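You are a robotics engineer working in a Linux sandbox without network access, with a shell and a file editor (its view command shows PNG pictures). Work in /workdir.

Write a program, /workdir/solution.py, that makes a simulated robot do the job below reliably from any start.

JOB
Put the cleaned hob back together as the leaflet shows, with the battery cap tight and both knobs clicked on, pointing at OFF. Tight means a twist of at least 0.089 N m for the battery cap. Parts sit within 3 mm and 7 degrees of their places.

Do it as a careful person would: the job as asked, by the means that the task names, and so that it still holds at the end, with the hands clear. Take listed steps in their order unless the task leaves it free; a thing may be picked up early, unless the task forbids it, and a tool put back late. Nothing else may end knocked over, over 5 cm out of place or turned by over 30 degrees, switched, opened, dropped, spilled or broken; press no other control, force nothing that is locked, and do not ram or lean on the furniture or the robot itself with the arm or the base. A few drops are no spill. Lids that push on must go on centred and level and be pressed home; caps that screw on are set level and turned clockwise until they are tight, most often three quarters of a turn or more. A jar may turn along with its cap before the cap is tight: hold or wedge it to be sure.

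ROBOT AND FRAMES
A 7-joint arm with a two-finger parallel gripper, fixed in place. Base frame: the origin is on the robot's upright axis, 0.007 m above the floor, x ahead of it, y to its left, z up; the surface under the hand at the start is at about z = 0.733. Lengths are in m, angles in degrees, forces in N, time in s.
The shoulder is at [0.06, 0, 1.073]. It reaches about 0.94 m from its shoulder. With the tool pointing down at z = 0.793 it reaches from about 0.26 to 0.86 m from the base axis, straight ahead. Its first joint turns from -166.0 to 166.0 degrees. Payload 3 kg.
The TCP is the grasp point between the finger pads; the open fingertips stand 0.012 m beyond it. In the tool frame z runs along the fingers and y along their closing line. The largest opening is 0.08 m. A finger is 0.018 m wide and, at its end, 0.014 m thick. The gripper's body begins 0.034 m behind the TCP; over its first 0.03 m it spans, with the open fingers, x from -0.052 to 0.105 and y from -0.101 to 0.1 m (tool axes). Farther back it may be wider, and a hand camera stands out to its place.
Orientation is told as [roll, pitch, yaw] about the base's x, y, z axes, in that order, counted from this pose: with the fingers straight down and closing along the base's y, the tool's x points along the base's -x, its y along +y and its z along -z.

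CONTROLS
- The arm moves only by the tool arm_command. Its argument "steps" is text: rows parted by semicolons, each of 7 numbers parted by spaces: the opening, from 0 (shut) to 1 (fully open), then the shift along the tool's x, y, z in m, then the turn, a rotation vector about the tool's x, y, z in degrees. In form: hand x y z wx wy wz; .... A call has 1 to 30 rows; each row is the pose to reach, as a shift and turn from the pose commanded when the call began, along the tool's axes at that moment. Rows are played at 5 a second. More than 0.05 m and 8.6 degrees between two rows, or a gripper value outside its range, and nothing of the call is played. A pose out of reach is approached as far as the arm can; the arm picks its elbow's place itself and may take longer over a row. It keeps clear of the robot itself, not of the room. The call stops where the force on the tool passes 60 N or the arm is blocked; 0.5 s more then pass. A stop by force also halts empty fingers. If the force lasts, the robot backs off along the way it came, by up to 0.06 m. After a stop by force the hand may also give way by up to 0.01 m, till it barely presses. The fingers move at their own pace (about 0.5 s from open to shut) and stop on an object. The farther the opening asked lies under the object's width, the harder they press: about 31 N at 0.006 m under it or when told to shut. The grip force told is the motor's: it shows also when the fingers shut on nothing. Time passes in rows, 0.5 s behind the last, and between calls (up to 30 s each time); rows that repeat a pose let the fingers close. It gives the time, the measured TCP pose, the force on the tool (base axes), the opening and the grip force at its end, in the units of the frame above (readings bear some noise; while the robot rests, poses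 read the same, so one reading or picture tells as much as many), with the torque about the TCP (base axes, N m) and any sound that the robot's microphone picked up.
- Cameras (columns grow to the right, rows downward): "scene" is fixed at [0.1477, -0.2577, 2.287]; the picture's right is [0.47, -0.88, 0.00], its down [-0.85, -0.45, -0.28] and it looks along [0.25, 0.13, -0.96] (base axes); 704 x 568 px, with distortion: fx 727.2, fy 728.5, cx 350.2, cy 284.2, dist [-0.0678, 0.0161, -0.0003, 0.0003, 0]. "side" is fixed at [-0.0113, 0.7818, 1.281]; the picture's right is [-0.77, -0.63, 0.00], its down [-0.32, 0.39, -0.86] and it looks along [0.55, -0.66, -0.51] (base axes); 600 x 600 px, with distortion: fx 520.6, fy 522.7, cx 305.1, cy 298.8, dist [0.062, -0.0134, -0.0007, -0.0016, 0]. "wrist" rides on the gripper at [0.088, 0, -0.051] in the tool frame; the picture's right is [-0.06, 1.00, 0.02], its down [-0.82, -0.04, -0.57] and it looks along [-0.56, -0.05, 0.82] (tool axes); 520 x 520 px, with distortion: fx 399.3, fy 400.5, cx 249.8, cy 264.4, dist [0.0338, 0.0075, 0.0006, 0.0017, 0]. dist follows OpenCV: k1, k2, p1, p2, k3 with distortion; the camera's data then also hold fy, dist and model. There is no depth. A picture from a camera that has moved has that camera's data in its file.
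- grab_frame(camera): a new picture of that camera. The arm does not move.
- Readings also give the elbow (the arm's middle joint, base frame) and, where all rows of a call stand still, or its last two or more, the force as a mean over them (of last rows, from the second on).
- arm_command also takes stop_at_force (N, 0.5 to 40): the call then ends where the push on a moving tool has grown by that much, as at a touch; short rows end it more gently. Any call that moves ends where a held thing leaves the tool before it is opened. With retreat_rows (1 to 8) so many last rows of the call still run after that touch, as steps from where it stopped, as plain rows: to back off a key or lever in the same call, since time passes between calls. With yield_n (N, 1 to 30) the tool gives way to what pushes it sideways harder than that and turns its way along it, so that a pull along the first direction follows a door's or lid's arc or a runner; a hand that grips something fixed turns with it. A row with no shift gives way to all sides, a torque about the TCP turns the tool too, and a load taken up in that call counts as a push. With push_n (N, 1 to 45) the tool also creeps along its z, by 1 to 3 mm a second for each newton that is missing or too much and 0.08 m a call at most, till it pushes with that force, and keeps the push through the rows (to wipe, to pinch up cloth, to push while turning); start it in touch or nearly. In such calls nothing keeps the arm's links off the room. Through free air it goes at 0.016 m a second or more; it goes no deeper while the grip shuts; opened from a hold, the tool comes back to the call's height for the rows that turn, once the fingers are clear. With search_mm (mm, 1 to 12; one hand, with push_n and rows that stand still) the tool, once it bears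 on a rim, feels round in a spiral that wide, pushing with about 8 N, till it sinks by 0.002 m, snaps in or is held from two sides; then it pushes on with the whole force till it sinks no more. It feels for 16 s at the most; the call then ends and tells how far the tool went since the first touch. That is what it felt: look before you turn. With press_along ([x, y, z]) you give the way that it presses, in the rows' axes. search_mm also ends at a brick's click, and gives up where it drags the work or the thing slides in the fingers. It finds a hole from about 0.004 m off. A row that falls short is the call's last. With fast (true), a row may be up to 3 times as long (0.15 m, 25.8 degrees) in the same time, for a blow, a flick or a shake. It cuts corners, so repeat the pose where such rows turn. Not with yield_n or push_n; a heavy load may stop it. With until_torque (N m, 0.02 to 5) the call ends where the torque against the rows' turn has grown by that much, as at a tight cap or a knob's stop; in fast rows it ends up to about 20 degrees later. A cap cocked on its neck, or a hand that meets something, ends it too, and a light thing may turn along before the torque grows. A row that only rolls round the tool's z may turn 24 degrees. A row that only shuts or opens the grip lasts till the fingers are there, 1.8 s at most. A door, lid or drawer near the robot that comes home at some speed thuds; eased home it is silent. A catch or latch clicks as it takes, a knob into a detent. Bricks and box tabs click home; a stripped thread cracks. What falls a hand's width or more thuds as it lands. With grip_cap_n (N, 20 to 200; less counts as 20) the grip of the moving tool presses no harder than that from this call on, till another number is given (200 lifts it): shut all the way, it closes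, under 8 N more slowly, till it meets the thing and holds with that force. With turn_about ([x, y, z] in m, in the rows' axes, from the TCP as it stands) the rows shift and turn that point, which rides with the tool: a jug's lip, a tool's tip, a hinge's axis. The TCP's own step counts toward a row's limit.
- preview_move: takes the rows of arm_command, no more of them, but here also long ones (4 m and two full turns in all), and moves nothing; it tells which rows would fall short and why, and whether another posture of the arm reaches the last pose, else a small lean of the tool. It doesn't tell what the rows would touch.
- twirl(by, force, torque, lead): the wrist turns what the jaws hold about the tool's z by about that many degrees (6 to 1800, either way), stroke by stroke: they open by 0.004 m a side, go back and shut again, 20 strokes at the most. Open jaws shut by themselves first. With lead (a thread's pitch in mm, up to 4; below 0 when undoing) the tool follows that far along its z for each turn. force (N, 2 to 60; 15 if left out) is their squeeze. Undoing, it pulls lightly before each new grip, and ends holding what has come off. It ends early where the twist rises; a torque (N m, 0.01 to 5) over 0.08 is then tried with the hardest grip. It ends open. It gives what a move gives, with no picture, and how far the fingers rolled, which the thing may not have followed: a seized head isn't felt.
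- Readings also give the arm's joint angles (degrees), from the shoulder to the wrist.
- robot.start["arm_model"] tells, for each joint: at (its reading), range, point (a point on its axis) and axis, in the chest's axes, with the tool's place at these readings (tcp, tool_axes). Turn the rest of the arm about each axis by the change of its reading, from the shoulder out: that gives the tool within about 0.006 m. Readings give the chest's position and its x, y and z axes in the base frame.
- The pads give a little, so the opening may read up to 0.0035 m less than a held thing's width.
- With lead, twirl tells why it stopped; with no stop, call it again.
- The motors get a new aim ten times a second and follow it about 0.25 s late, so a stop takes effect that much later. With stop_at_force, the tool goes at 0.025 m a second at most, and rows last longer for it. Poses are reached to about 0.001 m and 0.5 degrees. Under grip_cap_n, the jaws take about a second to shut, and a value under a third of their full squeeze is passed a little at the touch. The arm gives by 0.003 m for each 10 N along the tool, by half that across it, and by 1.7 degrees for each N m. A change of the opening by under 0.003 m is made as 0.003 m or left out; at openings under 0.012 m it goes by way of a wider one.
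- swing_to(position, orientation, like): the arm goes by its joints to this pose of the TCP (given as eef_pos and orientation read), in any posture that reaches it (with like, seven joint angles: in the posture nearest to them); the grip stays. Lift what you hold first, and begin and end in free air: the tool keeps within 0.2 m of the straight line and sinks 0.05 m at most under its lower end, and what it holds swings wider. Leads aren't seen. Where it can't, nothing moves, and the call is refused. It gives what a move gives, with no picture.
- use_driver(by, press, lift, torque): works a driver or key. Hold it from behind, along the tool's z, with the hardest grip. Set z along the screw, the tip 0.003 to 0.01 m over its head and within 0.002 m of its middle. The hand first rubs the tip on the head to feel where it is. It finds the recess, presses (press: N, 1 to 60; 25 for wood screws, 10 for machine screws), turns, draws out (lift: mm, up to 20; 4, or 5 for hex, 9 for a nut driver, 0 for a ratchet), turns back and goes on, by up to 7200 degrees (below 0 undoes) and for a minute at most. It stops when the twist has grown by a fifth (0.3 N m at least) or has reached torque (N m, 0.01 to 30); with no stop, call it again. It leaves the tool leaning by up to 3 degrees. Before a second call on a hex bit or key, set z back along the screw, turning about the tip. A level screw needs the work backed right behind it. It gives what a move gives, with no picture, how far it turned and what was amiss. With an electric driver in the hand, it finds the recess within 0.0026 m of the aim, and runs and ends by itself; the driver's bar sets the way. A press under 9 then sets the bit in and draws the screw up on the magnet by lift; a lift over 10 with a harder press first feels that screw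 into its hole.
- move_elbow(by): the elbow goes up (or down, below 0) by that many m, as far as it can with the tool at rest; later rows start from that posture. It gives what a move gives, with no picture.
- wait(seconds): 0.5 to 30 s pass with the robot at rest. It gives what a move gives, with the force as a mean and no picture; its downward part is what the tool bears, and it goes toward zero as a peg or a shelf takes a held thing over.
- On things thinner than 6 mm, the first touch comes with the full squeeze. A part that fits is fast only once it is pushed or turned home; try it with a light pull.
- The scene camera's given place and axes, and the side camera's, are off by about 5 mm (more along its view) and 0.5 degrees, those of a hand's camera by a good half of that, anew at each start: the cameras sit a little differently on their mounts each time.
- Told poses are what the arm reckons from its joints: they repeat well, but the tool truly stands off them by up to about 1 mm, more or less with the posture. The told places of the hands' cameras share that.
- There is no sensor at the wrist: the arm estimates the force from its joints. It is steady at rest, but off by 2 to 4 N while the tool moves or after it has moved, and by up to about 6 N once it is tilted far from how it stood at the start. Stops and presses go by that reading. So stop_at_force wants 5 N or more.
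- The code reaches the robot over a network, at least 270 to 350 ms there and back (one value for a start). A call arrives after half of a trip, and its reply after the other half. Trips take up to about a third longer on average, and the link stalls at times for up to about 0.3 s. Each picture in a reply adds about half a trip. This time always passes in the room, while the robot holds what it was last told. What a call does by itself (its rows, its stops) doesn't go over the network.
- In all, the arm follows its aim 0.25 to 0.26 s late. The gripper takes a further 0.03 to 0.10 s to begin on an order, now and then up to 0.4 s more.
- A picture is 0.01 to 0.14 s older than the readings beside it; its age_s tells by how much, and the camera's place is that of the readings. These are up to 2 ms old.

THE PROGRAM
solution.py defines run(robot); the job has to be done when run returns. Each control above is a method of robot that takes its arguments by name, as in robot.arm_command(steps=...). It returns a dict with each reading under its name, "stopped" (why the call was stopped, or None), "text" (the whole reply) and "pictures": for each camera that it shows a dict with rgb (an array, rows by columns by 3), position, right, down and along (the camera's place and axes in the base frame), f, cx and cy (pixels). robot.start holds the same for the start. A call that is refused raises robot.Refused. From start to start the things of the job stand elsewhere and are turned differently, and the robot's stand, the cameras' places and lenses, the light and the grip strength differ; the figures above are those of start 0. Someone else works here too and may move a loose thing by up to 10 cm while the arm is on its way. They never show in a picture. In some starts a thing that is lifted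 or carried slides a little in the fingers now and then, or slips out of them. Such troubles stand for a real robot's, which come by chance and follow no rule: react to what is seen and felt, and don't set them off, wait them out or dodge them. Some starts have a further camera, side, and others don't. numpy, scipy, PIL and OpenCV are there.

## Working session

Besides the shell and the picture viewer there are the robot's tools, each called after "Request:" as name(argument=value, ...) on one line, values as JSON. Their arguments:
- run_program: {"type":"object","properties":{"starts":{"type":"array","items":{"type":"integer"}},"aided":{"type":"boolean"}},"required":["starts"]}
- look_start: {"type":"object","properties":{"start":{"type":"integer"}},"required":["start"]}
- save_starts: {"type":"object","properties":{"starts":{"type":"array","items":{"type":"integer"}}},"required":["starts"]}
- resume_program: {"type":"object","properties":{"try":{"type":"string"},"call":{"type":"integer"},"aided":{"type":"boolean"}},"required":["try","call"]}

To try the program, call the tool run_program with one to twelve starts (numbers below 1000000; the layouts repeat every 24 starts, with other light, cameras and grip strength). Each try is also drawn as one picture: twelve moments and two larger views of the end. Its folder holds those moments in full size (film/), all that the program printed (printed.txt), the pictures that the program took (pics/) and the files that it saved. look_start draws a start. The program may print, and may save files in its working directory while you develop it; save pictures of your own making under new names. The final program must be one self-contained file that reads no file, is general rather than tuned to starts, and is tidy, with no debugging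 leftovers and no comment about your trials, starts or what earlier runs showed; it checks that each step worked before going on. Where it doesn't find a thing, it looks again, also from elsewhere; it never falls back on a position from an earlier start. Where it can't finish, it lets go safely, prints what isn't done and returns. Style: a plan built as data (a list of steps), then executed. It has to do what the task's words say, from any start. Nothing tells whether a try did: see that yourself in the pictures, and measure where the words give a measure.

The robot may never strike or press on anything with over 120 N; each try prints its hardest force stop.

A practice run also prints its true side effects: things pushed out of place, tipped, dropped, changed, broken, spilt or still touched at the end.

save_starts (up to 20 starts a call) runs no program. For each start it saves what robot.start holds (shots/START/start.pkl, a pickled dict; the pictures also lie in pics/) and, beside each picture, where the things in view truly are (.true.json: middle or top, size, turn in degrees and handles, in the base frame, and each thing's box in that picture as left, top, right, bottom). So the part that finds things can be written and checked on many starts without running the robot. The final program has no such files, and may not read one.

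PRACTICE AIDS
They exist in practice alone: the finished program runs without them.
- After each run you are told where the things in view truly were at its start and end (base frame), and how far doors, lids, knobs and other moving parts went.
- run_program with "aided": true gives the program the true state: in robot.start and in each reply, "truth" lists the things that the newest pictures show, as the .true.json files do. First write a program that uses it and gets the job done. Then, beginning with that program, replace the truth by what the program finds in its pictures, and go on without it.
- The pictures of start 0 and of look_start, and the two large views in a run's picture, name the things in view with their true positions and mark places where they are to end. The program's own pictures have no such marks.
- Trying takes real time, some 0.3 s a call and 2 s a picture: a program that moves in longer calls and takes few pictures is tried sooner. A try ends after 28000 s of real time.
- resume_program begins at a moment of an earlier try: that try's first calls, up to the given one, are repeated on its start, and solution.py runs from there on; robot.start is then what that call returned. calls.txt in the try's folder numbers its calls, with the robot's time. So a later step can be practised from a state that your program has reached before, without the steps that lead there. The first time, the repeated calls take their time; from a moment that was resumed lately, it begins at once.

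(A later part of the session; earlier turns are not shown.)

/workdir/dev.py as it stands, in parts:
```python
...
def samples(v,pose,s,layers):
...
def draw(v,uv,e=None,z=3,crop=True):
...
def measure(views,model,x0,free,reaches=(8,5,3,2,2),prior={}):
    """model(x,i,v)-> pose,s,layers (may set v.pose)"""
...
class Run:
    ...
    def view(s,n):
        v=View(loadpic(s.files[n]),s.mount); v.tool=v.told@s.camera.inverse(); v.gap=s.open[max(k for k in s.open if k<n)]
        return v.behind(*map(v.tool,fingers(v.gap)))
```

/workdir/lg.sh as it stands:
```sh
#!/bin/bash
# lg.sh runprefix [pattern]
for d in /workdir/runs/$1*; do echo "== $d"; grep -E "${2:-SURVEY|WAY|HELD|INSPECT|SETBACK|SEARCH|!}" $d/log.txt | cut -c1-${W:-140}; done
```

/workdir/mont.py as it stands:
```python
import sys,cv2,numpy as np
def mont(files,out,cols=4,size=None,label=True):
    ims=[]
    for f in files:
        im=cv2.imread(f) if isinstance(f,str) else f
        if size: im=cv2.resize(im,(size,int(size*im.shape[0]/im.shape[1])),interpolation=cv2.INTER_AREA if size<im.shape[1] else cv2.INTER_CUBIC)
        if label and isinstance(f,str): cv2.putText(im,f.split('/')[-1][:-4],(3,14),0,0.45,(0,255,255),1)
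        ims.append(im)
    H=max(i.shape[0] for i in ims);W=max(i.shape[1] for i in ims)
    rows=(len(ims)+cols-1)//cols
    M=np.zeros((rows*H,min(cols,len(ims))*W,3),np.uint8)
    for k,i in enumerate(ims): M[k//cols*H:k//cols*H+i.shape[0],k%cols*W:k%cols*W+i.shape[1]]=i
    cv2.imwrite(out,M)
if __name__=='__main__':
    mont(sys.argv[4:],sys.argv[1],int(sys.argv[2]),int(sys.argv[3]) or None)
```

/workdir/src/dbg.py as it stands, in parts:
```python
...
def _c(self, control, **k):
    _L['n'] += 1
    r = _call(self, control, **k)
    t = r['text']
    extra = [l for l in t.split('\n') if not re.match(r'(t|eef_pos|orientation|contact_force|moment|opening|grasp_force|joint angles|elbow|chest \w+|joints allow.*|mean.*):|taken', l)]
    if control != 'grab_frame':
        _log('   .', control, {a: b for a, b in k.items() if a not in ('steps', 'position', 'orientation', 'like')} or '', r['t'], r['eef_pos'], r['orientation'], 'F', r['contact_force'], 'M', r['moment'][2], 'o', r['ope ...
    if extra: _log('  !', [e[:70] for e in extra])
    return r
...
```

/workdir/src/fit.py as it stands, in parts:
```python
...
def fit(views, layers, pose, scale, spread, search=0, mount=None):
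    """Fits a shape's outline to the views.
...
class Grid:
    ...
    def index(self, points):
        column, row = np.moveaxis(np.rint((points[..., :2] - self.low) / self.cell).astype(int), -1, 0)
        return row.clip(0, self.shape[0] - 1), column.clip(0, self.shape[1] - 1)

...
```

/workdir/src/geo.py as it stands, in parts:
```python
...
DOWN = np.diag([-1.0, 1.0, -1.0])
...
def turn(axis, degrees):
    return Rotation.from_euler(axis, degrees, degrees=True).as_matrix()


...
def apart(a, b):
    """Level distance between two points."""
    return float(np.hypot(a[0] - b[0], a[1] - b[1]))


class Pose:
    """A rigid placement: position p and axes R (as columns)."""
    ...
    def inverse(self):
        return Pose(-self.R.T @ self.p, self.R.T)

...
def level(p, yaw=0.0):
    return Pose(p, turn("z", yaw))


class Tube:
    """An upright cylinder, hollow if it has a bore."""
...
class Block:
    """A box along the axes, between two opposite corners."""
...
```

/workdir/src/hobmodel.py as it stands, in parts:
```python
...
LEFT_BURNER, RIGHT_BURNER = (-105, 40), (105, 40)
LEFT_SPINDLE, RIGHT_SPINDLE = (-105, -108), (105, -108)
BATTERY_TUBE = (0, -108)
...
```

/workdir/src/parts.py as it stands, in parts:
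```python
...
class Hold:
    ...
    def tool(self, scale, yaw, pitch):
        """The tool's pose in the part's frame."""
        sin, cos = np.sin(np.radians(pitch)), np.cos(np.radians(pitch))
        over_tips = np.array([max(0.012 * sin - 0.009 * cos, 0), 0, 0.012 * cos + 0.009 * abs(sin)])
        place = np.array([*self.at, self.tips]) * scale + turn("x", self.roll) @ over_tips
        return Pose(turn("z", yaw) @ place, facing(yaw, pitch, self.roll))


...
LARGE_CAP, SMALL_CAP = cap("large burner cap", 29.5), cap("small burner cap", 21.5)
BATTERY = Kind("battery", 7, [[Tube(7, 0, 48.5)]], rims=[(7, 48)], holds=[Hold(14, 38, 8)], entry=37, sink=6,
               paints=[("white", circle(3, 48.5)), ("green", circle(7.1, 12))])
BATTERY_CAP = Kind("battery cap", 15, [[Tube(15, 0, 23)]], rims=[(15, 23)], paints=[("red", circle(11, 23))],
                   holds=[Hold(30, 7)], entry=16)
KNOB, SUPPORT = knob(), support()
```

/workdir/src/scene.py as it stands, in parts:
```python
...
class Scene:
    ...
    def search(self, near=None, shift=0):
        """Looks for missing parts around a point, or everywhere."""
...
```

```bash
cd /workdir; W=120 ./lg.sh 016 | grep -v "force on the tool changed"
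```

```text
== /workdir/runs/016_start120
[52] SURVEY [466.7 -42.6 799.2] -79.91 0.9449 [-3.1  0.7 -5. ] missing ['pan support'] cpu 29
[52] WAY wide-holed drip bowl [595.9 273.2 733.1] cost 0 width 4 lean 14 twist 43->43 slack 116 cpu 0.4 [-105.   40.    
[65] HELD wide-holed drip bowl [-2.4 -1.3 -1.9] [-0.7  0.2  0. ]
[74] INSPECT wide-holed drip bowl True [-1.7  0.1  0.4] [ 0.2 -1.5 -0.1]
[74] WAY narrow-holed drip bowl [ 594.5 -410.9  733.1] cost 0 width 4 lean 14 twist 42->47 slack 46 cpu 0.4 [105.  40.  
[87] HELD narrow-holed drip bowl [-2.7 -2.8  0.1] [0.7 0.8 0. ]
[96] INSPECT narrow-holed drip bowl True [-0.4 -1.   0.4] [-0.4 -0.3 -0.1]
[96] WAY large burner head [804.3 366.2 733.1] cost 30 width 77 lean 30 twist 133->47 slack 20 cpu 0.6 [-105.    40.    
[110] HELD large burner head [ 1.3 -0.1 -1.1] [0. 0. 0.]
[120] INSPECT large burner head True [0.2 0.1 0.4] [-0.1 -0.5 -0.6]
[120] WAY small burner head [ 758.9 -341.8  733.1] cost 4 width 61 lean 0 twist 114->-34 slack 19 cpu 0.3 [105.   40.   
[134] HELD small burner head [ 0.2  0.3 -0.6] [0. 0. 0.]
[143] INSPECT small burner head True [0.9 0.2 0.2] [ 0.1 -0.  -0.1]
[143] WAY large flame ring [594.4 409.9 733.1] cost 3 width 59 lean 0 twist 38->17 slack 122 cpu 0.5 [-104.9   40.1   19
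[157] HELD large flame ring [ 0.  -1.1 -0.5] [0. 0. 0.]
[166] INSPECT large flame ring True [-0.6  0.2  1.1] [-0.2  0.3  0. ]
[166] WAY small flame ring [708.9 135.2 733.1] cost 3 width 43 lean 0 twist 43->36 slack 133 cpu 0.5 [105.6  40.2  19.5]
[180] HELD small flame ring [ 0.2 -0.7 -0.5] [0. 0. 0.]
[189] INSPECT small flame ring True [0.7 0.5 1. ] [-0.3  1.   0.1]
[189] WAY large burner cap [ 667.9 -606.   733.1] cost 19 width 59 lean 30 twist 165->47 slack 15 cpu 0.4 [-105.4   40.2
[203] HELD large burner cap [-0.5 -0.9  0.2] [0. 0. 0.]
[213] INSPECT large burner cap True [ 0.1 -1.2  1.6] [1.7 0.4 0. ]
[213] WAY small burner cap [ 761.2 -408.1  733.1] cost 6 width 43 lean 10 twist 20->46 slack 17 cpu 0.5 [105.5  40.4  23
[227] HELD small burner cap [ 0.8 -0.  -0.1] [0. 0. 0.]
[236] INSPECT small burner cap False [-0.1  2.7  1.1] [ 3.3 -0.4  0. ]
[236] SETBACK in seat the small burner cap doesn't sit right
[238] WAY small burner cap [ 523.9 -133.3  822.2] cost 0 width 43 lean 3 twist 46->46 slack 336 cpu 0.3 [105.5  40.4  23
[251] HELD small burner cap [-1.5 -0.5  1.3] [0. 0. 0.]
[260] INSPECT small burner cap True [1.3 0.3 1.2] [ 2.8 -1.3  0.1]
[260] WAY battery [ 375.3 -531.9  733.1] cost 0 width 14 lean 0 twist 39->46 slack 182 cpu 0.3 [   0. -108.  -24.]
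[274] HELD battery [-0.2 -0.8 -0.3] [0. 0. 0.]
[278] HELD battery [ 0.2 -0.3 -0.2] [0. 0. 0.]
[287] INSPECT battery True [-0.6 -0.3 -0.4] [-0.5  0.3  0. ]
[287] WAY battery cap [ 489.5 -539.1  733.1] cost 3 width 30 lean 0 twist 46->46 slack 107 cpu 0.5 [   0.  -108.     6.3
[301] HELD battery cap [ 0.1  0.1 -0.2] [0. 0. 0.]
[303]   ! ['stops so far: 1, the hardest at 60 N', 'stopped in row 8: the force on the tool passed its limit at 60 N (th
[304]   ! ['stops so far: 1, the hardest at 60 N']
[305]   ! ['stops so far: 1, the hardest at 60 N']
[306]   ! ['stops so far: 1, the hardest at 60 N']
[307]   ! ['stops so far: 1, the hardest at 60 N']
[309]   ! ['stops so far: 1, the hardest at 60 N']
[310] INSPECT battery cap True [ 0.   0.3 -1.5] [0.6 0.4 0.2]
[311]   ! ['stops so far: 1, the hardest at 60 N']
[312]   ! ['stops so far: 1, the hardest at 60 N']
[313]   ! ['stops so far: 1, the hardest at 60 N']
[315]   ! ['stops so far: 1, the hardest at 60 N']
[316]   ! ['stops so far: 1, the hardest at 60 N']
[318]   ! ['stops so far: 1, the hardest at 60 N']
[319]   ! ['stops so far: 1, the hardest at 60 N']
[320]   ! ['stops so far: 1, the hardest at 60 N']
[321]   ! ['stops so far: 1, the hardest at 60 N', 'stopped in row 6: the torque grew by the amount asked; the commanded
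[322]   ! ['stops so far: 1, the hardest at 60 N', 'fingers rolled: 667.0', 'strokes: 6', 'stopped: the twist at the wri
[323]   ! ['stops so far: 1, the hardest at 60 N']
[324]   ! ['stops so far: 1, the hardest at 60 N']
[325]   ! ['stops so far: 1, the hardest at 60 N']
[326]   ! ['stops so far: 1, the hardest at 60 N']
[328]   ! ['stops so far: 1, the hardest at 60 N']
[329] INSPECT battery cap True [-0.2 -0.2 -0.5] [0.2 1.4 0. ]
[329] WAY knob [308.6 470.7 733.1] cost 12 width 10 lean 0 twist -7->2 slack 261 cpu 0.2 [-105.  -108.     3.3]
[330]   ! ['stops so far: 1, the hardest at 60 N']
[331]   ! ['stops so far: 1, the hardest at 60 N']
[332]   ! ['stops so far: 1, the hardest at 60 N']
[334]   ! ['stops so far: 1, the hardest at 60 N']
[335]   ! ['stops so far: 1, the hardest at 60 N']
[337]   ! ['stops so far: 1, the hardest at 60 N']
[338]   ! ['stops so far: 1, the hardest at 60 N']
[339]   ! ['stops so far: 1, the hardest at 60 N']
[340]   ! ['stops so far: 1, the hardest at 60 N']
[341]   ! ['stops so far: 1, the hardest at 60 N']
[342]   ! ['stops so far: 1, the hardest at 60 N']
[343] HELD knob [-0.2 -0.  -0.6] [0. 0. 0.]
[344]   ! ['stops so far: 1, the hardest at 60 N']
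[346]   ! ['stops so far: 1, the hardest at 60 N']
[347] HELD knob [-0.   0.1 -0. ] [0. 0. 0.]
[348]   ! ['stops so far: 1, the hardest at 60 N']
[349]   ! ['stops so far: 1, the hardest at 60 N']
[350]   ! ['stops so far: 1, the hardest at 60 N']
[351]   ! ['stops so far: 1, the hardest at 60 N']
[352]   ! ['stops so far: 1, the hardest at 60 N']
[353]   ! ['stops so far: 1, the hardest at 60 N']
[355]   ! ['stops so far: 1, the hardest at 60 N']
[356] INSPECT knob True [ 0.2  0.1 -0.5] [0.2 0.4 1.1]
[357]   ! ['stops so far: 1, the hardest at 60 N']
[358]   ! ['stops so far: 1, the hardest at 60 N']
[359]   ! ['stops so far: 1, the hardest at 60 N']
[361]   ! ['stops so far: 1, the hardest at 60 N']
[362]   ! ['stops so far: 1, the hardest at 60 N']
[364]   ! ['stops so far: 1, the hardest at 60 N']
[365]   ! ['stops so far: 1, the hardest at 60 N']
[366]   ! ['stops so far: 1, the hardest at 60 N']
[367]   ! ['stops so far: 1, the hardest at 60 N']
[368]   ! ['stops so far: 1, the hardest at 60 N']
[369]   ! ['stops so far: 1, the hardest at 60 N']
[370]   ! ['stops so far: 1, the hardest at 60 N']
[371]   ! ['heard: snap', 'stops so far: 1, the hardest at 60 N']
[372]   ! ['stops so far: 1, the hardest at 60 N']
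[373]   ! ['stops so far: 1, the hardest at 60 N']
[374]   ! ['stops so far: 1, the hardest at 60 N']
[375]   ! ['stops so far: 1, the hardest at 60 N']
[376]   ! ['stops so far: 1, the hardest at 60 N']
[378]   ! ['stops so far: 1, the hardest at 60 N']
[379] INSPECT knob True [-0.2 -0.1 -0.2] [0.2 0.3 0.8]
[379] WAY knob [495.4 450.1 733.1] cost 11 width 10 lean 0 twist 22->36 slack 170 cpu 0.2 [ 105.  -108.     3.3]
[380]   ! ['stops so far: 1, the hardest at 60 N']
[381]   ! ['stops so far: 1, the hardest at 60 N']
[382]   ! ['stops so far: 1, the hardest at 60 N']
[384]   ! ['stops so far: 1, the hardest at 60 N']
[385]   ! ['stops so far: 1, the hardest at 60 N']
[387]   ! ['stops so far: 1, the hardest at 60 N']
[388]   ! ['stops so far: 1, the hardest at 60 N']
[389]   ! ['stops so far: 1, the hardest at 60 N']
[390]   ! ['stops so far: 1, the hardest at 60 N']
[391]   ! ['stops so far: 1, the hardest at 60 N']
[392]   ! ['stops so far: 1, the hardest at 60 N']
[393]   ! ['stops so far: 1, the hardest at 60 N']
[394] HELD knob [ 0.1  0.1 -0.4] [0. 0. 0.]
[395]   ! ['stops so far: 1, the hardest at 60 N']
[396]   ! ['stops so far: 1, the hardest at 60 N']
[397]   ! ['stops so far: 1, the hardest at 60 N']
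[398]   ! ['stops so far: 1, the hardest at 60 N']
[399]   ! ['stops so far: 1, the hardest at 60 N']
[400]   ! ['stops so far: 1, the hardest at 60 N']
[402]   ! ['stops so far: 1, the hardest at 60 N']
[403] INSPECT knob True [ 0.2  0.4 -0.1] [ 0.7 -0.2 -2.7]
[404]   ! ['stops so far: 1, the hardest at 60 N']
[405]   ! ['stops so far: 1, the hardest at 60 N']
[406]   ! ['stops so far: 1, the hardest at 60 N']
[408]   ! ['stops so far: 1, the hardest at 60 N']
[409]   ! ['stops so far: 1, the hardest at 60 N']
[411]   ! ['stops so far: 1, the hardest at 60 N']
[412]   ! ['stops so far: 1, the hardest at 60 N']
[413]   ! ['stops so far: 1, the hardest at 60 N']
[414]   ! ['stops so far: 1, the hardest at 60 N']
[415]   ! ['stops so far: 1, the hardest at 60 N']
[416]   ! ['stops so far: 1, the hardest at 60 N']
[417]   ! ['stops so far: 1, the hardest at 60 N']
[418]   ! ['stops so far: 1, the hardest at 60 N']
[419]   ! ['stops so far: 1, the hardest at 60 N']
[420]   ! ['stops so far: 1, the hardest at 60 N']
[421]   ! ['stops so far: 1, the hardest at 60 N']
[422]   ! ['heard: snap', 'stops so far: 1, the hardest at 60 N']
[423]   ! ['stops so far: 1, the hardest at 60 N']
[424]   ! ['stops so far: 1, the hardest at 60 N']
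[425]   ! ['stops so far: 1, the hardest at 60 N']
[426]   ! ['stops so far: 1, the hardest at 60 N']
[427]   ! ['stops so far: 1, the hardest at 60 N']
[429]   ! ['stops so far: 1, the hardest at 60 N']
[430] INSPECT knob False [-0.2 -0.4 -0.2] [ 0.3  0.1 -6.6]
[430] SETBACK in press the knob has not clicked on
[431]   ! ['stops so far: 1, the hardest at 60 N']
[432]   ! ['stops so far: 1, the hardest at 60 N']
[433]   ! ['stops so far: 1, the hardest at 60 N']
[434]   ! ['stops so far: 1, the hardest at 60 N']
[435]   ! ['stops so far: 1, the hardest at 60 N']
[437]   ! ['stops so far: 1, the hardest at 60 N']
[438]   ! ['stops so far: 1, the hardest at 60 N']
[440]   ! ['stops so far: 1, the hardest at 60 N']
[441]   ! ['stops so far: 1, the hardest at 60 N']
[442]   ! ['stops so far: 1, the hardest at 60 N']
[443]   ! ['stops so far: 1, the hardest at 60 N']
[444]   ! ['stops so far: 1, the hardest at 60 N']
[445]   ! ['stops so far: 1, the hardest at 60 N']
[446]   ! ['stops so far: 1, the hardest at 60 N']
[447]   ! ['stops so far: 1, the hardest at 60 N']
[448]   ! ['stops so far: 1, the hardest at 60 N']
[449]   ! ['stops so far: 1, the hardest at 60 N']
[450]   ! ['stops so far: 1, the hardest at 60 N']
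[451]   ! ['stops so far: 1, the hardest at 60 N']
[452]   ! ['stops so far: 1, the hardest at 60 N']
[453]   ! ['stops so far: 1, the hardest at 60 N']
[454]   ! ['stops so far: 1, the hardest at 60 N']
[455]   ! ['stops so far: 1, the hardest at 60 N']
[456]   ! ['stops so far: 1, the hardest at 60 N']
[457]   ! ['stops so far: 1, the hardest at 60 N']
[458]   ! ['stops so far: 1, the hardest at 60 N']
[459]   ! ['stops so far: 1, the hardest at 60 N']
[460]   ! ['stops so far: 1, the hardest at 60 N']
[461]   ! ['stops so far: 1, the hardest at 60 N']
[463]   ! ['stops so far: 1, the hardest at 60 N']
[464] INSPECT knob False [-0.2 -0.5  0.1] [-0.1  0.6 -6. ]
[464] SETBACK in press the knob has not clicked on
[465]   ! ['stops so far: 1, the hardest at 60 N']
[466]   ! ['stops so far: 1, the hardest at 60 N']
[467]   ! ['stops so far: 1, the hardest at 60 N']
[468]   ! ['stops so far: 1, the hardest at 60 N']
[469]   ! ['stops so far: 1, the hardest at 60 N']
[471]   ! ['stops so far: 1, the hardest at 60 N']
[472]   ! ['stops so far: 1, the hardest at 60 N']
[474]   ! ['stops so far: 1, the hardest at 60 N']
[475]   ! ['stops so far: 1, the hardest at 60 N']
[476]   ! ['stops so far: 1, the hardest at 60 N']
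[477]   ! ['stops so far: 1, the hardest at 60 N']
[478]   ! ['stops so far: 1, the hardest at 60 N']
[479]   ! ['stops so far: 1, the hardest at 60 N']
[480]   ! ['stops so far: 1, the hardest at 60 N']
[481]   ! ['stops so far: 1, the hardest at 60 N']
[482]   ! ['stops so far: 1, the hardest at 60 N']
[483]   ! ['stops so far: 1, the hardest at 60 N']
[484]   ! ['stops so far: 1, the hardest at 60 N']
[485]   ! ['stops so far: 1, the hardest at 60 N']
[486]   ! ['stops so far: 1, the hardest at 60 N']
[487]   ! ['stops so far: 1, the hardest at 60 N']
[488]   ! ['stops so far: 1, the hardest at 60 N']
[489]   ! ['stops so far: 1, the hardest at 60 N']
[490]   ! ['stops so far: 1, the hardest at 60 N']
[491]   ! ['stops so far: 1, the hardest at 60 N']
[492]   ! ['stops so far: 1, the hardest at 60 N']
[493]   ! ['stops so far: 1, the hardest at 60 N']
[494]   ! ['stops so far: 1, the hardest at 60 N']
[496]   ! ['stops so far: 1, the hardest at 60 N']
[497] INSPECT knob False [-0.3 -0.4 -0.2] [ 0.3  0.7 -5.1]
[497] SETBACK in press the knob has not clicked on
[498]   ! ['stops so far: 1, the hardest at 60 N']
[499]   ! ['stops so far: 1, the hardest at 60 N']
[500]   ! ['stops so far: 1, the hardest at 60 N']
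[501]   ! ['stops so far: 1, the hardest at 60 N']
[502]   ! ['stops so far: 1, the hardest at 60 N']
[504]   ! ['stops so far: 1, the hardest at 60 N']
[505]   ! ['stops so far: 1, the hardest at 60 N']
[507]   ! ['stops so far: 1, the hardest at 60 N']
[508]   ! ['stops so far: 1, the hardest at 60 N']
[509]   ! ['stops so far: 1, the hardest at 60 N']
[510]   ! ['stops so far: 1, the hardest at 60 N']
[511]   ! ['stops so far: 1, the hardest at 60 N']
[512]   ! ['stops so far: 1, the hardest at 60 N']
[513]   ! ['stops so far: 1, the hardest at 60 N']
[514]   ! ['stops so far: 1, the hardest at 60 N']
[515]   ! ['stops so far: 1, the hardest at 60 N']
[516]   ! ['stops so far: 1, the hardest at 60 N']
[517]   ! ['stops so far: 1, the hardest at 60 N']
[518]   ! ['stops so far: 1, the hardest at 60 N']
[519]   ! ['stops so far: 1, the hardest at 60 N']
[520]   ! ['stops so far: 1, the hardest at 60 N']
[521]   ! ['stops so far: 1, the hardest at 60 N']
[522]   ! ['stops so far: 1, the hardest at 60 N']
[523]   ! ['stops so far: 1, the hardest at 60 N']
[524]   ! ['stops so far: 1, the hardest at 60 N']
[525]   ! ['stops so far: 1, the hardest at 60 N']
[526]   ! ['stops so far: 1, the hardest at 60 N']
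[527]   ! ['stops so far: 1, the hardest at 60 N']
[529]   ! ['stops so far: 1, the hardest at 60 N']
[530] INSPECT knob False [-0.2 -0.4 -0.1] [ 0.3  0.4 -5.8]
[530] SETBACK in press the knob has not clicked on
[531]   ! ['stops so far: 1, the hardest at 60 N']
[532]   ! ['stops so far: 1, the hardest at 60 N']
[533]   ! ['stops so far: 1, the hardest at 60 N']
[534]   ! ['stops so far: 1, the hardest at 60 N']
[535]   ! ['stops so far: 1, the hardest at 60 N']
[537]   ! ['stops so far: 1, the hardest at 60 N']
[538]   ! ['stops so far: 1, the hardest at 60 N']
[540]   ! ['stops so far: 1, the hardest at 60 N']
[541]   ! ['stops so far: 1, the hardest at 60 N']
[542]   ! ['stops so far: 1, the hardest at 60 N']
[543]   ! ['stops so far: 1, the hardest at 60 N']
[544]   ! ['stops so far: 1, the hardest at 60 N']
[545]   ! ['stops so far: 1, the hardest at 60 N']
[546]   ! ['stops so far: 1, the hardest at 60 N']
[547]   ! ['stops so far: 1, the hardest at 60 N']
[548]   ! ['stops so far: 1, the hardest at 60 N']
[549]   ! ['stops so far: 1, the hardest at 60 N']
[550]   ! ['stops so far: 1, the hardest at 60 N']
[551]   ! ['stops so far: 1, the hardest at 60 N']
[552]   ! ['stops so far: 1, the hardest at 60 N']
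[553]   ! ['stops so far: 1, the hardest at 60 N']
[554]   ! ['stops so far: 1, the hardest at 60 N']
[555]   ! ['stops so far: 1, the hardest at 60 N']
[556]   ! ['stops so far: 1, the hardest at 60 N']
[557]   ! ['stops so far: 1, the hardest at 60 N']
[558]   ! ['stops so far: 1, the hardest at 60 N']
[559]   ! ['stops so far: 1, the hardest at 60 N']
[560]   ! ['stops so far: 1, the hardest at 60 N']
[561]   ! ['stops so far: 1, the hardest at 60 N']
[563]   ! ['stops so far: 1, the hardest at 60 N']
[564] INSPECT knob False [-0.3 -0.4 -0.2] [ 0.2  0.5 -5.8]
[564] SETBACK in press the knob has not clicked on
[565]   ! ['stops so far: 1, the hardest at 60 N']
[566]   ! ['stops so far: 1, the hardest at 60 N']
[567]   ! ['stops so far: 1, the hardest at 60 N']
== /workdir/runs/016_start121
[52] SURVEY [435.9 126.9 815.6] -87.76 1.0208 [-0.1  2.1 -0.6] missing [] cpu 23
[52] WAY wide-holed drip bowl [551.4 489.7 744.2] cost 1 width 4 lean 14 twist -44->46 slack 21 cpu 0.4 [-105.   40.    
[65] HELD wide-holed drip bowl [-6.3  1.6 -1.4] [ 0.8  0.2 -0. ]
[74] INSPECT wide-holed drip bowl True [0.5 1.7 0.4] [-0.3 -0.1  0. ]
[74] WAY narrow-holed drip bowl [ 615.2 -199.3  744.2] cost 0 width 4 lean 14 twist 40->51 slack 131 cpu 0.5 [105.  40. 
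[88] HELD narrow-holed drip bowl [-3.9 -2.1 -1.8] [-0.7  2.4  0. ]
[92] HELD narrow-holed drip bowl [-0.1  0.1 -0.3] [-0.2  0.  -0. ]
[96] HELD narrow-holed drip bowl [0.6 0.1 0.1] [-0.1  1.1 -0. ]
[105] INSPECT narrow-holed drip bowl True [ 0.2 -0.4  0.5] [-0.5 -0.4  0. ]
[105] WAY large burner head [736.  437.3 744.2] cost 67 width 48 lean 10 twist 126->8 slack 15 cpu 0.4 [-105.    40.    
[119] HELD large burner head [-0.2  0.1  0.2] [0. 0. 0.]
[128] INSPECT large burner head True [ 0.3  0.8 -0.3] [ 0.2  0.2 -0.1]
[128] WAY small burner head [482.9 599.3 744.2] cost 2 width 61 lean 0 twist 2->154 slack 65 cpu 0.3 [105.   40.    5.5]
[142] SEARCH missing [] small burner head [502.4 530.9 744.2] tilt 0
[142] SETBACK in pinch the small burner head is no longer where it was
[144] WAY small burner head [502.4 530.9 744.2] cost 1 width 61 lean 0 twist 22->169 slack 107 cpu 0.3 [105.   40.    5.
[157] HELD small burner head [ 0.3 -0.1 -0. ] [0. 0. 0.]
[166] INSPECT small burner head True [ 1.1 -0.   0.2] [0.1 0.3 0.1]
[166] WAY large flame ring [ 746.9 -207.5  744.2] cost 3 width 59 lean 0 twist 47->18 slack 81 cpu 0.6 [-104.8   40.5   
[180] HELD large flame ring [ 0.2 -0.1  0.1] [0. 0. 0.]
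[189] INSPECT large flame ring True [0.3 0.3 1. ] [ 0.1 -0.   0. ]
[189] WAY small flame ring [ 626.  -369.3  744.2] cost 3 width 43 lean 0 twist 48->44 slack 122 cpu 0.6 [105.7  40.   19
[201]   ! ['stopped in row 4: the held thing left the tool; the commanded pose is ']
[201] SETBACK in carry the arm stopped: stopped in row 4: the held thing left the tool; the commanded pose is now the me
[212] SEARCH missing [] small flame ring [ 631.5 -382.1  744.2] tilt 0
[212] WAY small flame ring [ 631.5 -382.1  744.2] cost 3 width 43 lean 0 twist 49->44 slack 110 cpu 0.6 [105.7  40.   19
[223]   ! ['heard: thud', 'stopped in row 17: the held thing left the tool; the commanded pose is']
[223] SETBACK in carry the arm stopped: stopped in row 17: the held thing left the tool; the commanded pose is now the m
[234] SEARCH missing [] small flame ring [ 603.2 -173.   744.2] tilt 0
[234] WAY small flame ring [ 603.2 -173.   744.2] cost 3 width 43 lean 0 twist 88->39 slack 226 cpu 0.6 [105.7  40.   19
[246] HELD small flame ring [ 0.1 -0.3 -0.6] [0. 0. 0.]
[255] INSPECT small flame ring True [0.7 0.4 0.7] [-0.5  1.  -0. ]
[255] WAY large burner cap [ 730.5 -341.3  744.2] cost 0 width 59 lean 0 twist 42->48 slack 47 cpu 0.4 [-104.8   40.2   
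[267]   ! ['heard: thud', 'stopped in row 22: the held thing left the tool; the commanded pose is']
[267] SETBACK in carry the arm stopped: stopped in row 22: the held thing left the tool; the commanded pose is now the m
[278] SEARCH missing [] large burner cap [678.2   6.4 744.2] tilt 0
[278] WAY large burner cap [678.2   6.4 744.2] cost 9 width 59 lean 10 twist 34->38 slack 151 cpu 0.7 [-104.8   40.2   2
[289]   ! ['heard: thud', 'stopped in row 6: the held thing left the tool; the commanded pose is ']
[289] SETBACK in carry the arm stopped: stopped in row 6: the held thing left the tool; the commanded pose is now the me
[300] SEARCH missing [] large burner cap [676.6   8.5 744.2] tilt 0
[300] WAY large burner cap [676.6   8.5 744.2] cost 9 width 59 lean 15 twist 4->38 slack 128 cpu 0.7 [-104.8   40.2   23
[313] HELD large burner cap [-0.3  0.3  0.5] [0. 0. 0.]
[322] INSPECT large burner cap True [-0.4  1.2  1.7] [-0.5  1.6 -0. ]
[322] WAY small burner cap [695.9 580.  744.2] cost 19 width 43 lean 30 twist 168->44 slack 16 cpu 0.5 [105.5  40.2  23.
[337] HELD small burner cap [0.  0.  0.5] [0. 0. 0.]
[341] HELD small burner cap [-0.1 -0.   0.2] [0. 0. 0.]
[345] HELD small burner cap [ 0.  0. -0.] [0. 0. 0.]
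[349] HELD small burner cap [-0.1 -0.   0. ] [0. 0. 0.]
[353] HELD small burner cap [-0.  0.  0.] [0. 0. 0.]
[354]   ! ['stopped in row 4: the held thing left the tool; the commanded pose is ']
[354] SETBACK in carry the arm stopped: stopped in row 4: the held thing left the tool; the commanded pose is now the me
[365] SEARCH missing ['small burner cap'] large burner cap [473.7 236.1 840.9] tilt 2
[403] SEARCH missing ['small burner cap'] large burner cap [473.7 236.1 840.9] tilt 2
[403] SETBACK in seat the small burner cap is not in sight
[443] SEARCH missing ['small burner cap'] large burner cap [473.7 236.1 840.9] tilt 2
[443] SETBACK in seat the small burner cap is not in sight
[483] SEARCH missing ['small burner cap'] large burner cap [473.7 236.1 840.9] tilt 2
[483] SETBACK in seat the small burner cap is not in sight
[523] SEARCH missing ['small burner cap'] large burner cap [473.7 236.1 840.9] tilt 2
[523] SETBACK in seat the small burner cap is not in sight
```

```bash
cd /workdir && sed -i 's/|mean.\*):|taken/|mean.*|stops so far):|taken/' src/dbg.py && cat > ca.sh <<'E'
#!/bin/bash
python3 - "$@" <<'P'
import sys,re,glob
d=glob.glob('/workdir/runs/'+sys.argv[1])[0]; a=list(map(int,sys.argv[2:]))
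for l in open(d+'/log.txt'):
    n=int(l[1:l.index(']')])
    if any(a[i]<=n<=a[i+1] for i in range(0,len(a),2)) and not re.search(r"\['stops so far[^']*'\]|track_hob",l):
        l=re.sub(r' J \[.*','',l.rstrip()).replace('arm_command','').replace(',','').replace("'",'').replace('stop_at_force','saf'); print(re.sub(' +',' ',l)[:130])
P
E
chmod +x ca.sh; ./ca.sh 016_start121 199 202 221 224 265 268 287 290 333 336 350 355 | grep -v ' fit '; echo; ./ca.sh 016_start120 302 305 319 323 366 373 413 424 | grep -v ' fit '; ls runs/016_start121; grep -E '^(20[01]|22[23]) ' runs/016_start121/calls.txt | cut -c1-200
```

```text
[199] . 408.6 [0.6252 -0.3697 0.7597] [0.0 0.0 15.0] F [-0.4 0.3 0.1] M 0.22 o 0.0428
[200] . 410.0 [0.6253 -0.3695 0.78] [0.0 0.1 15.0] F [-1.2 0.0 -0.8] M 0.09 o 0.0428
[201] . 411.8 [0.6254 -0.3696 0.8645] [-0.3 -0.3 15.0] F [-0.7 1.1 0.8] M 0.02 o 0.0
[201] ! [stopped in row 4: the held thing left the tool; the commanded pose is ]
[201] SETBACK in carry the arm stopped: stopped in row 4: the held thing left the tool; the commanded pose is now the measured one
[202] . wait {seconds: 1} 413.7 [0.6253 -0.3695 0.8643] [-0.2 -0.2 15.0] F [-0.2 2.0 -0.4] M 0.07 o 0.0
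[221] . 449.4 [0.6313 -0.3829 0.7593] [-0.2 0.2 14.9] F [0.2 0.8 2.0] M 0.05 o 0.0425
[222] . 450.9 [0.6313 -0.3823 0.78] [-0.2 0.2 14.9] F [-0.3 -1.5 -1.5] M 0.06 o 0.0425
[223] . 455.3 [0.5966 -0.1549 0.8729] [-0.5 -0.1 30.5] F [0.5 -0.6 -2.0] M 0.15 o 0.0
[223] ! [heard: thud stopped in row 17: the held thing left the tool; the commanded pose is]
[223] SETBACK in carry the arm stopped: stopped in row 17: the held thing left the tool; the commanded pose is now the measured on
[224] . wait {seconds: 1} 457.1 [0.5965 -0.1548 0.8727] [-0.3 -0.1 30.5] F [0.1 -0.3 -2.3] M 0.09 o 0.0
[265] . 534.8 [0.7296 -0.3409 0.7653] [-0.1 0.4 14.6] F [-0.3 0.3 -0.9] M 0.07 o 0.059
[266] . 536.3 [0.7296 -0.341 0.7847] [-0.2 0.5 14.6] F [1.3 -0.6 -1.4] M 0.27 o 0.059
[267] . 542.3 [0.6805 -0.002 0.8828] [0.2 0.0 44.5] F [-2.8 1.2 -0.6] M 0.05 o 0.0
[267] ! [heard: thud stopped in row 22: the held thing left the tool; the commanded pose is]
[267] SETBACK in carry the arm stopped: stopped in row 22: the held thing left the tool; the commanded pose is now the measured on
[268] . wait {seconds: 1} 544.2 [0.6804 -0.002 0.8828] [0.2 0.0 44.5] F [-3.0 1.0 -0.7] M 0.08 o 0.0
[287] . 582.4 [0.6757 0.0059 0.7662] [0.0 10.1 35.0] F [-1.6 0.3 0.7] M 0.1 o 0.059
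[288] . 583.8 [0.6765 0.006 0.7865] [0.0 10.1 35.1] F [-1.4 0.2 -2.6] M 0.02 o 0.059
[289] . 586.0 [0.6635 0.0301 0.8851] [0.0 9.9 37.7] F [0.6 0.0 -1.5] M 0.22 o 0.0
[289] ! [heard: thud stopped in row 6: the held thing left the tool; the commanded pose is ]
[289] SETBACK in carry the arm stopped: stopped in row 6: the held thing left the tool; the commanded pose is now the measured one
[290] . wait {seconds: 1} 587.9 [0.6638 0.0306 0.8852] [0.1 10.0 37.7] F [-0.4 -0.3 -1.3] M 0.25 o 0.0
[333] . 671.0 [0.697 0.58 0.7886] [0.0 29.4 -149.6] F [0.6 0.2 -3.4] M 0.02 o 0.0425
[334] . 676.8 [0.6862 0.3562 0.8885] [-7.0 8.7 157.5] F [-1.8 0.3 -1.2] M 0.12 o 0.0425
[335] . 682.0 [0.5905 0.1342 0.8876] [7.9 10.7 94.9] F [-2.4 0.7 -3.2] M 0.24 o 0.0425
[336] . 686.3 [0.4809 0.0214 0.91] [0.2 29.5 47.9] F [-2.0 1.0 -0.8] M 0.39 o 0.0425
[350] . 707.6 [0.4822 0.0222 0.8754] [0.2 29.6 47.9] F [-2.0 1.7 -1.8] M 0.44 o 0.0425
[351] . {saf: 7} 709.6 [0.4819 0.022 0.8668] [0.2 29.6 47.8] F [-1.8 0.4 -0.4] M 0.45 o 0.0425
[351] ! [stopped in row 5: the force on the tool changed by as much as was aske]
[352] . 711.5 [0.4832 0.0225 0.9103] [0.4 30.1 47.5] F [-3.1 1.5 -3.0] M 0.45 o 0.0425
[353] HELD small burner cap [-0. 0. 0.] [0. 0. 0.]
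[354] . 713.9 [0.4825 0.0206 0.8757] [0.6 29.8 47.6] F [-1.3 2.2 -1.9] M 0.46 o 0.0
[354] ! [stopped in row 4: the held thing left the tool; the commanded pose is ]
[354] SETBACK in carry the arm stopped: stopped in row 4: the held thing left the tool; the commanded pose is now the measured one
[355] . wait {seconds: 1} 715.8 [0.4824 0.0206 0.8757] [0.6 29.8 47.7] F [-1.4 2.3 -1.9] M 0.45 o 0.0

[302] . 596.9 [0.3658 -0.0604 0.8424] [-0.1 -0.1 34.8] F [0.1 -1.5 -0.7] M -0.07 o 0.0272
[303] . {saf: 7} 599.5 [0.3659 -0.0606 0.8236] [0.1 0.0 34.8] F [-0.6 -0.7 -0.5] M -0.12 o 0.0272
[303] ! [stops so far: 1 the hardest at 60 N stopped in row 8: the force on the tool passed its limit at 60 N (the ]
[304] . 600.9 [0.3659 -0.0605 0.8236] [0.1 0.0 34.8] F [0.6 -1.0 -1.5] M -0.18 o 0.034
[305] . 602.7 [0.366 -0.0604 0.8489] [0.1 0.0 34.8] F [0.3 0.1 -0.2] M -0.34 o 0.034
[319] . {saf: 7} 631.8 [0.3661 -0.0595 0.8228] [0.1 -0.1 138.8] F [1.5 -0.7 0.4] M -0.11 o 0.0383
[320] . 633.2 [0.366 -0.0595 0.8228] [0.1 -0.1 138.8] F [1.4 -0.9 0.5] M -0.11 o 0.0275
[321] . {push_n: 5 until_torque: 0.15} 635.2 [0.366 -0.0595 0.8227] [0.0 -0.1 109.9] F [0.9 -2.0 -1.0] M 0.01 o 0.0275
[321] ! [stops so far: 1 the hardest at 60 N stopped in row 6: the torque grew by the amount asked; the commanded p]
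[322] . twirl {by: 1080 force: 20 torque: 0.15 lead: 2.2} 683.1 [0.3658 -0.0594 0.8197] [0.5 -0.1 31.6] F [-1.1 0.2 -0.4] M -0.2 o
[322] ! [stops so far: 1 the hardest at 60 N fingers rolled: 667.0 strokes: 6 stopped: the twist at the wrist rose to the torque a
[323] . 684.3 [0.3658 -0.0594 0.8197] [0.5 -0.1 31.6] F [-1.0 0.1 -0.4] M -0.19 o 0.0344
[366] . 765.8 [0.3496 0.0381 0.8235] [0.2 -0.4 9.8] F [1.5 0.7 0.6] M -0.19 o 0.0113
[367] . 767.0 [0.35 0.0381 0.8234] [0.2 -0.3 9.9] F [1.8 1.4 1.3] M -0.1 o 0.0113
[368] . 768.2 [0.3497 0.0383 0.8236] [0.1 -0.2 9.9] F [-4.6 1.8 17.2] M -0.12 o 0.0113
[369] . 769.4 [0.3498 0.0385 0.8235] [0.1 -0.3 9.8] F [-6.2 0.0 22.9] M -0.13 o 0.0113
[370] . 770.6 [0.3502 0.0384 0.8222] [0.0 -0.3 9.8] F [-7.8 -1.3 31.3] M -0.16 o 0.0115
[371] . 771.8 [0.3495 0.0384 0.8212] [-0.1 -0.4 9.9] F [-8.8 1.0 39.1] M -0.09 o 0.0113
[371] ! [heard: snap stops so far: 1 the hardest at 60 N]
[372] . 773.0 [0.3495 0.0384 0.8213] [0.0 -0.3 9.9] F [0.0 2.2 8.3] M -0.08 o 0.0113
[373] . 774.8 [0.3496 0.0384 0.8213] [0.1 -0.3 9.9] F [0.1 1.6 0.5] M 0.0 o 0.0153
[413] . 854.7 [0.3827 -0.1574 0.8241] [0.1 0.3 7.4] F [0.5 0.0 2.2] M -0.17 o 0.0115
[414] . 855.9 [0.3828 -0.1574 0.824] [0.1 0.2 7.4] F [-0.8 0.7 5.4] M -0.17 o 0.0115
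[415] . 857.1 [0.3829 -0.1574 0.824] [0.1 0.2 7.4] F [-1.6 0.9 8.6] M -0.17 o 0.0115
[416] . 858.3 [0.3828 -0.1574 0.8239] [-0.1 0.0 7.5] F [-0.4 1.4 13.6] M -0.14 o 0.0115
[417] . 859.5 [0.3827 -0.1574 0.8239] [-0.1 -0.1 7.5] F [-0.9 1.5 16.1] M -0.14 o 0.0113
[418] . 860.7 [0.3828 -0.1574 0.8239] [-0.1 -0.1 7.5] F [-2.4 2.6 22.0] M -0.13 o 0.0113
[419] . 861.9 [0.3828 -0.1574 0.8238] [-0.1 -0.1 7.5] F [-3.1 2.7 24.7] M -0.13 o 0.0113
[420] . 863.1 [0.3828 -0.1573 0.8238] [-0.2 -0.1 7.4] F [-5.2 0.7 30.2] M -0.14 o 0.0113
[421] . 864.3 [0.3827 -0.1575 0.8238] [-0.2 -0.2 7.5] F [-3.1 3.0 32.4] M -0.13 o 0.0113
[422] . 865.5 [0.3827 -0.1572 0.8228] [-0.2 -0.2 7.4] F [-5.6 1.4 37.0] M -0.23 o 0.0113
[422] ! [heard: snap stops so far: 1 the hardest at 60 N]
[423] . 867.1 [0.3827 -0.1572 0.8228] [-0.2 -0.1 7.4] F [-0.1 -0.3 3.2] M -0.25 o 0.0113
[424] . 868.9 [0.3826 -0.1571 0.8228] [-0.2 -0.1 7.3] F [0.5 -1.6 0.1] M -0.2 o 0.0155
calls.txt
film
film.png
log.txt
pics
printed.txt
solution.py
survey.pkl
200 410.0 s arm_command
201 411.8 s arm_command
222 450.9 s arm_command
223 455.3 s arm_command
```

```bash
cd /workdir && ls -l --time-style=full-iso runs/016*/survey.pkl runs/016*/log.txt | cut -c30-; cat > t6.py <<'E'
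from dev import *
def toolat(r,n):
    m=re.search(r'\[%d\]    \. \S+ .*?[\d.]+ \[(.*?)\] \[(.*?)\] F'%n,open(r.d+'/log.txt').read()); return Pose(eval(m[1]),turn('xyz',eval(m[2]))@DOWN)
def go(r,name,kind,a,b,at,layers,x0,free,which=0):
    s=r.scale; ns=[n for n in r.files if a<n<=b]; ns=ns[:2]+ns[-3:]
    views=[r.view(n) for n in ns]
    P=[Pose(p[1],p[2]) for p in r.S['parts'] if p[0]==name]; P=min(P,key=lambda q:apart(q.p,views[0].tool.p))
    p=fit(views[:2],kind.layers,P,s,[3,3,0,0,0,3*bool(kind.period)],20).pose
    held=toolat(r,ns[1]+3).inverse()
    def model(x,i,v):
        q=level(p.p+np.array([x['x'],x['y'],x['z']])/1e3,p.yaw+x['a'])
        if i==2: q=v.tool@Pose(np.array([x['hx'],x['hy'],x['hz']])/1e3)@held@q
        if i>2: q=r.hob@level(np.array([at[0]+x['sx'],at[1]+x['sy'],x['sz']])*s,x['sa'])
        return q,s,layers(x)
    x0=dict(x=0,y=0,z=0,a=0,hx=0,hy=0,hz=0,sx=0,sy=0,sa=0,**x0)
    fr=['x','y','hx','hy','hz','sx','sy','sz']+(['a','sa'] if kind.period else [])+free
    x=measure(views,model,x0,fr,(5,3,2,2),prior=dict(hx=.3,hy=.3,hz=.3))
    return [cv2.resize(draw(v,samples(v,*model(x,i,v))[0]),(380,380)) for i,v in enumerate(views) if i in (1,2,4)]
r=Run('016_start120')
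cl=lambda x:[[Tube(x['R'],x['h'],x['H']),Tube(x['R']-5.7,0,9)]]
ims=go(r,'small burner cap',SMALL_CAP,213,236,RIGHT_BURNER,cl,dict(R=21.5,H=14.5,h=6.5,sz=25.5),['R','H','h'])
ims+=go(r,'battery',BATTERY,260,287,BATTERY_TUBE,lambda x:[[Tube(x['R'],0,x['H'])]],dict(R=7,H=48.5,sz=-30),['R','H'])
ims+=go(r,'battery cap',BATTERY_CAP,287,310,BATTERY_TUBE,lambda x:[[Tube(x['R'],0,x['H'])]],dict(R=15,H=23,sz=5),['R','H'])
kl=lambda x:[[Tube(x['R'],0,x['h']),Block((-x['w'],-x['l'],7),(x['w'],x['l'],x['H']))],[Block((-1.8,3,x['H']),(1.8,15,x['H']+.1))]]
ims+=go(r,'knob',KNOB,379,403,RIGHT_SPINDLE,kl,dict(R=18,h=8,w=5,l=16.5,H=25.5,sz=3.3),['R','H','h','w','l'])
mont(ims,'v/a.png',4)
E
python3 t6.py
```

```text
120 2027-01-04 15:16:01.776309628 +0000 runs/016_start120/log.txt
444 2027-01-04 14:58:37.883387868 +0000 runs/016_start120/survey.pkl
490 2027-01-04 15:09:39.871412063 +0000 runs/016_start121/log.txt
606 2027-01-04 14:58:31.032872408 +0000 runs/016_start121/survey.pkl
mad 0.16817299173429212 {'x': 0.64, 'y': -0.04, 'hx': -0.03, 'hy': -0.57, 'hz': -0.34, 'sx': -0.06, 'sy': 2.36, 'sz': 24.78, 'R': 21.85, 'H': 14.55, 'h': 7.13}
mad 0.26793149136842653 {'x': -0.14, 'y': 0.06, 'hx': -0.0, 'hy': -0.96, 'hz': -0.59, 'sx': -0.18, 'sy': 0.29, 'sz': -30.26, 'R': 6.92, 'H': 48.84}
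mad 0.20277431985413735 {'x': -0.14, 'y': 0.0, 'hx': 0.02, 'hy': 0.08, 'hz': -0.63, 'sx': -0.61, 'sy': 0.31, 'sz': 4.81, 'R': 14.97, 'H': 23.31}
mad 0.20182080140430933 {'x': -0.09, 'y': -0.27, 'hx': 0.29, 'hy': 0.06, 'hz': -0.85, 'sx': -0.7, 'sy': -0.44, 'sz': 3.38, 'a': 0.25, 'sa': -2.49, 'R': 17.85, 'H': 25.82, 'h': 8.56, 'w': 5.36, 'l': 16.5}
```

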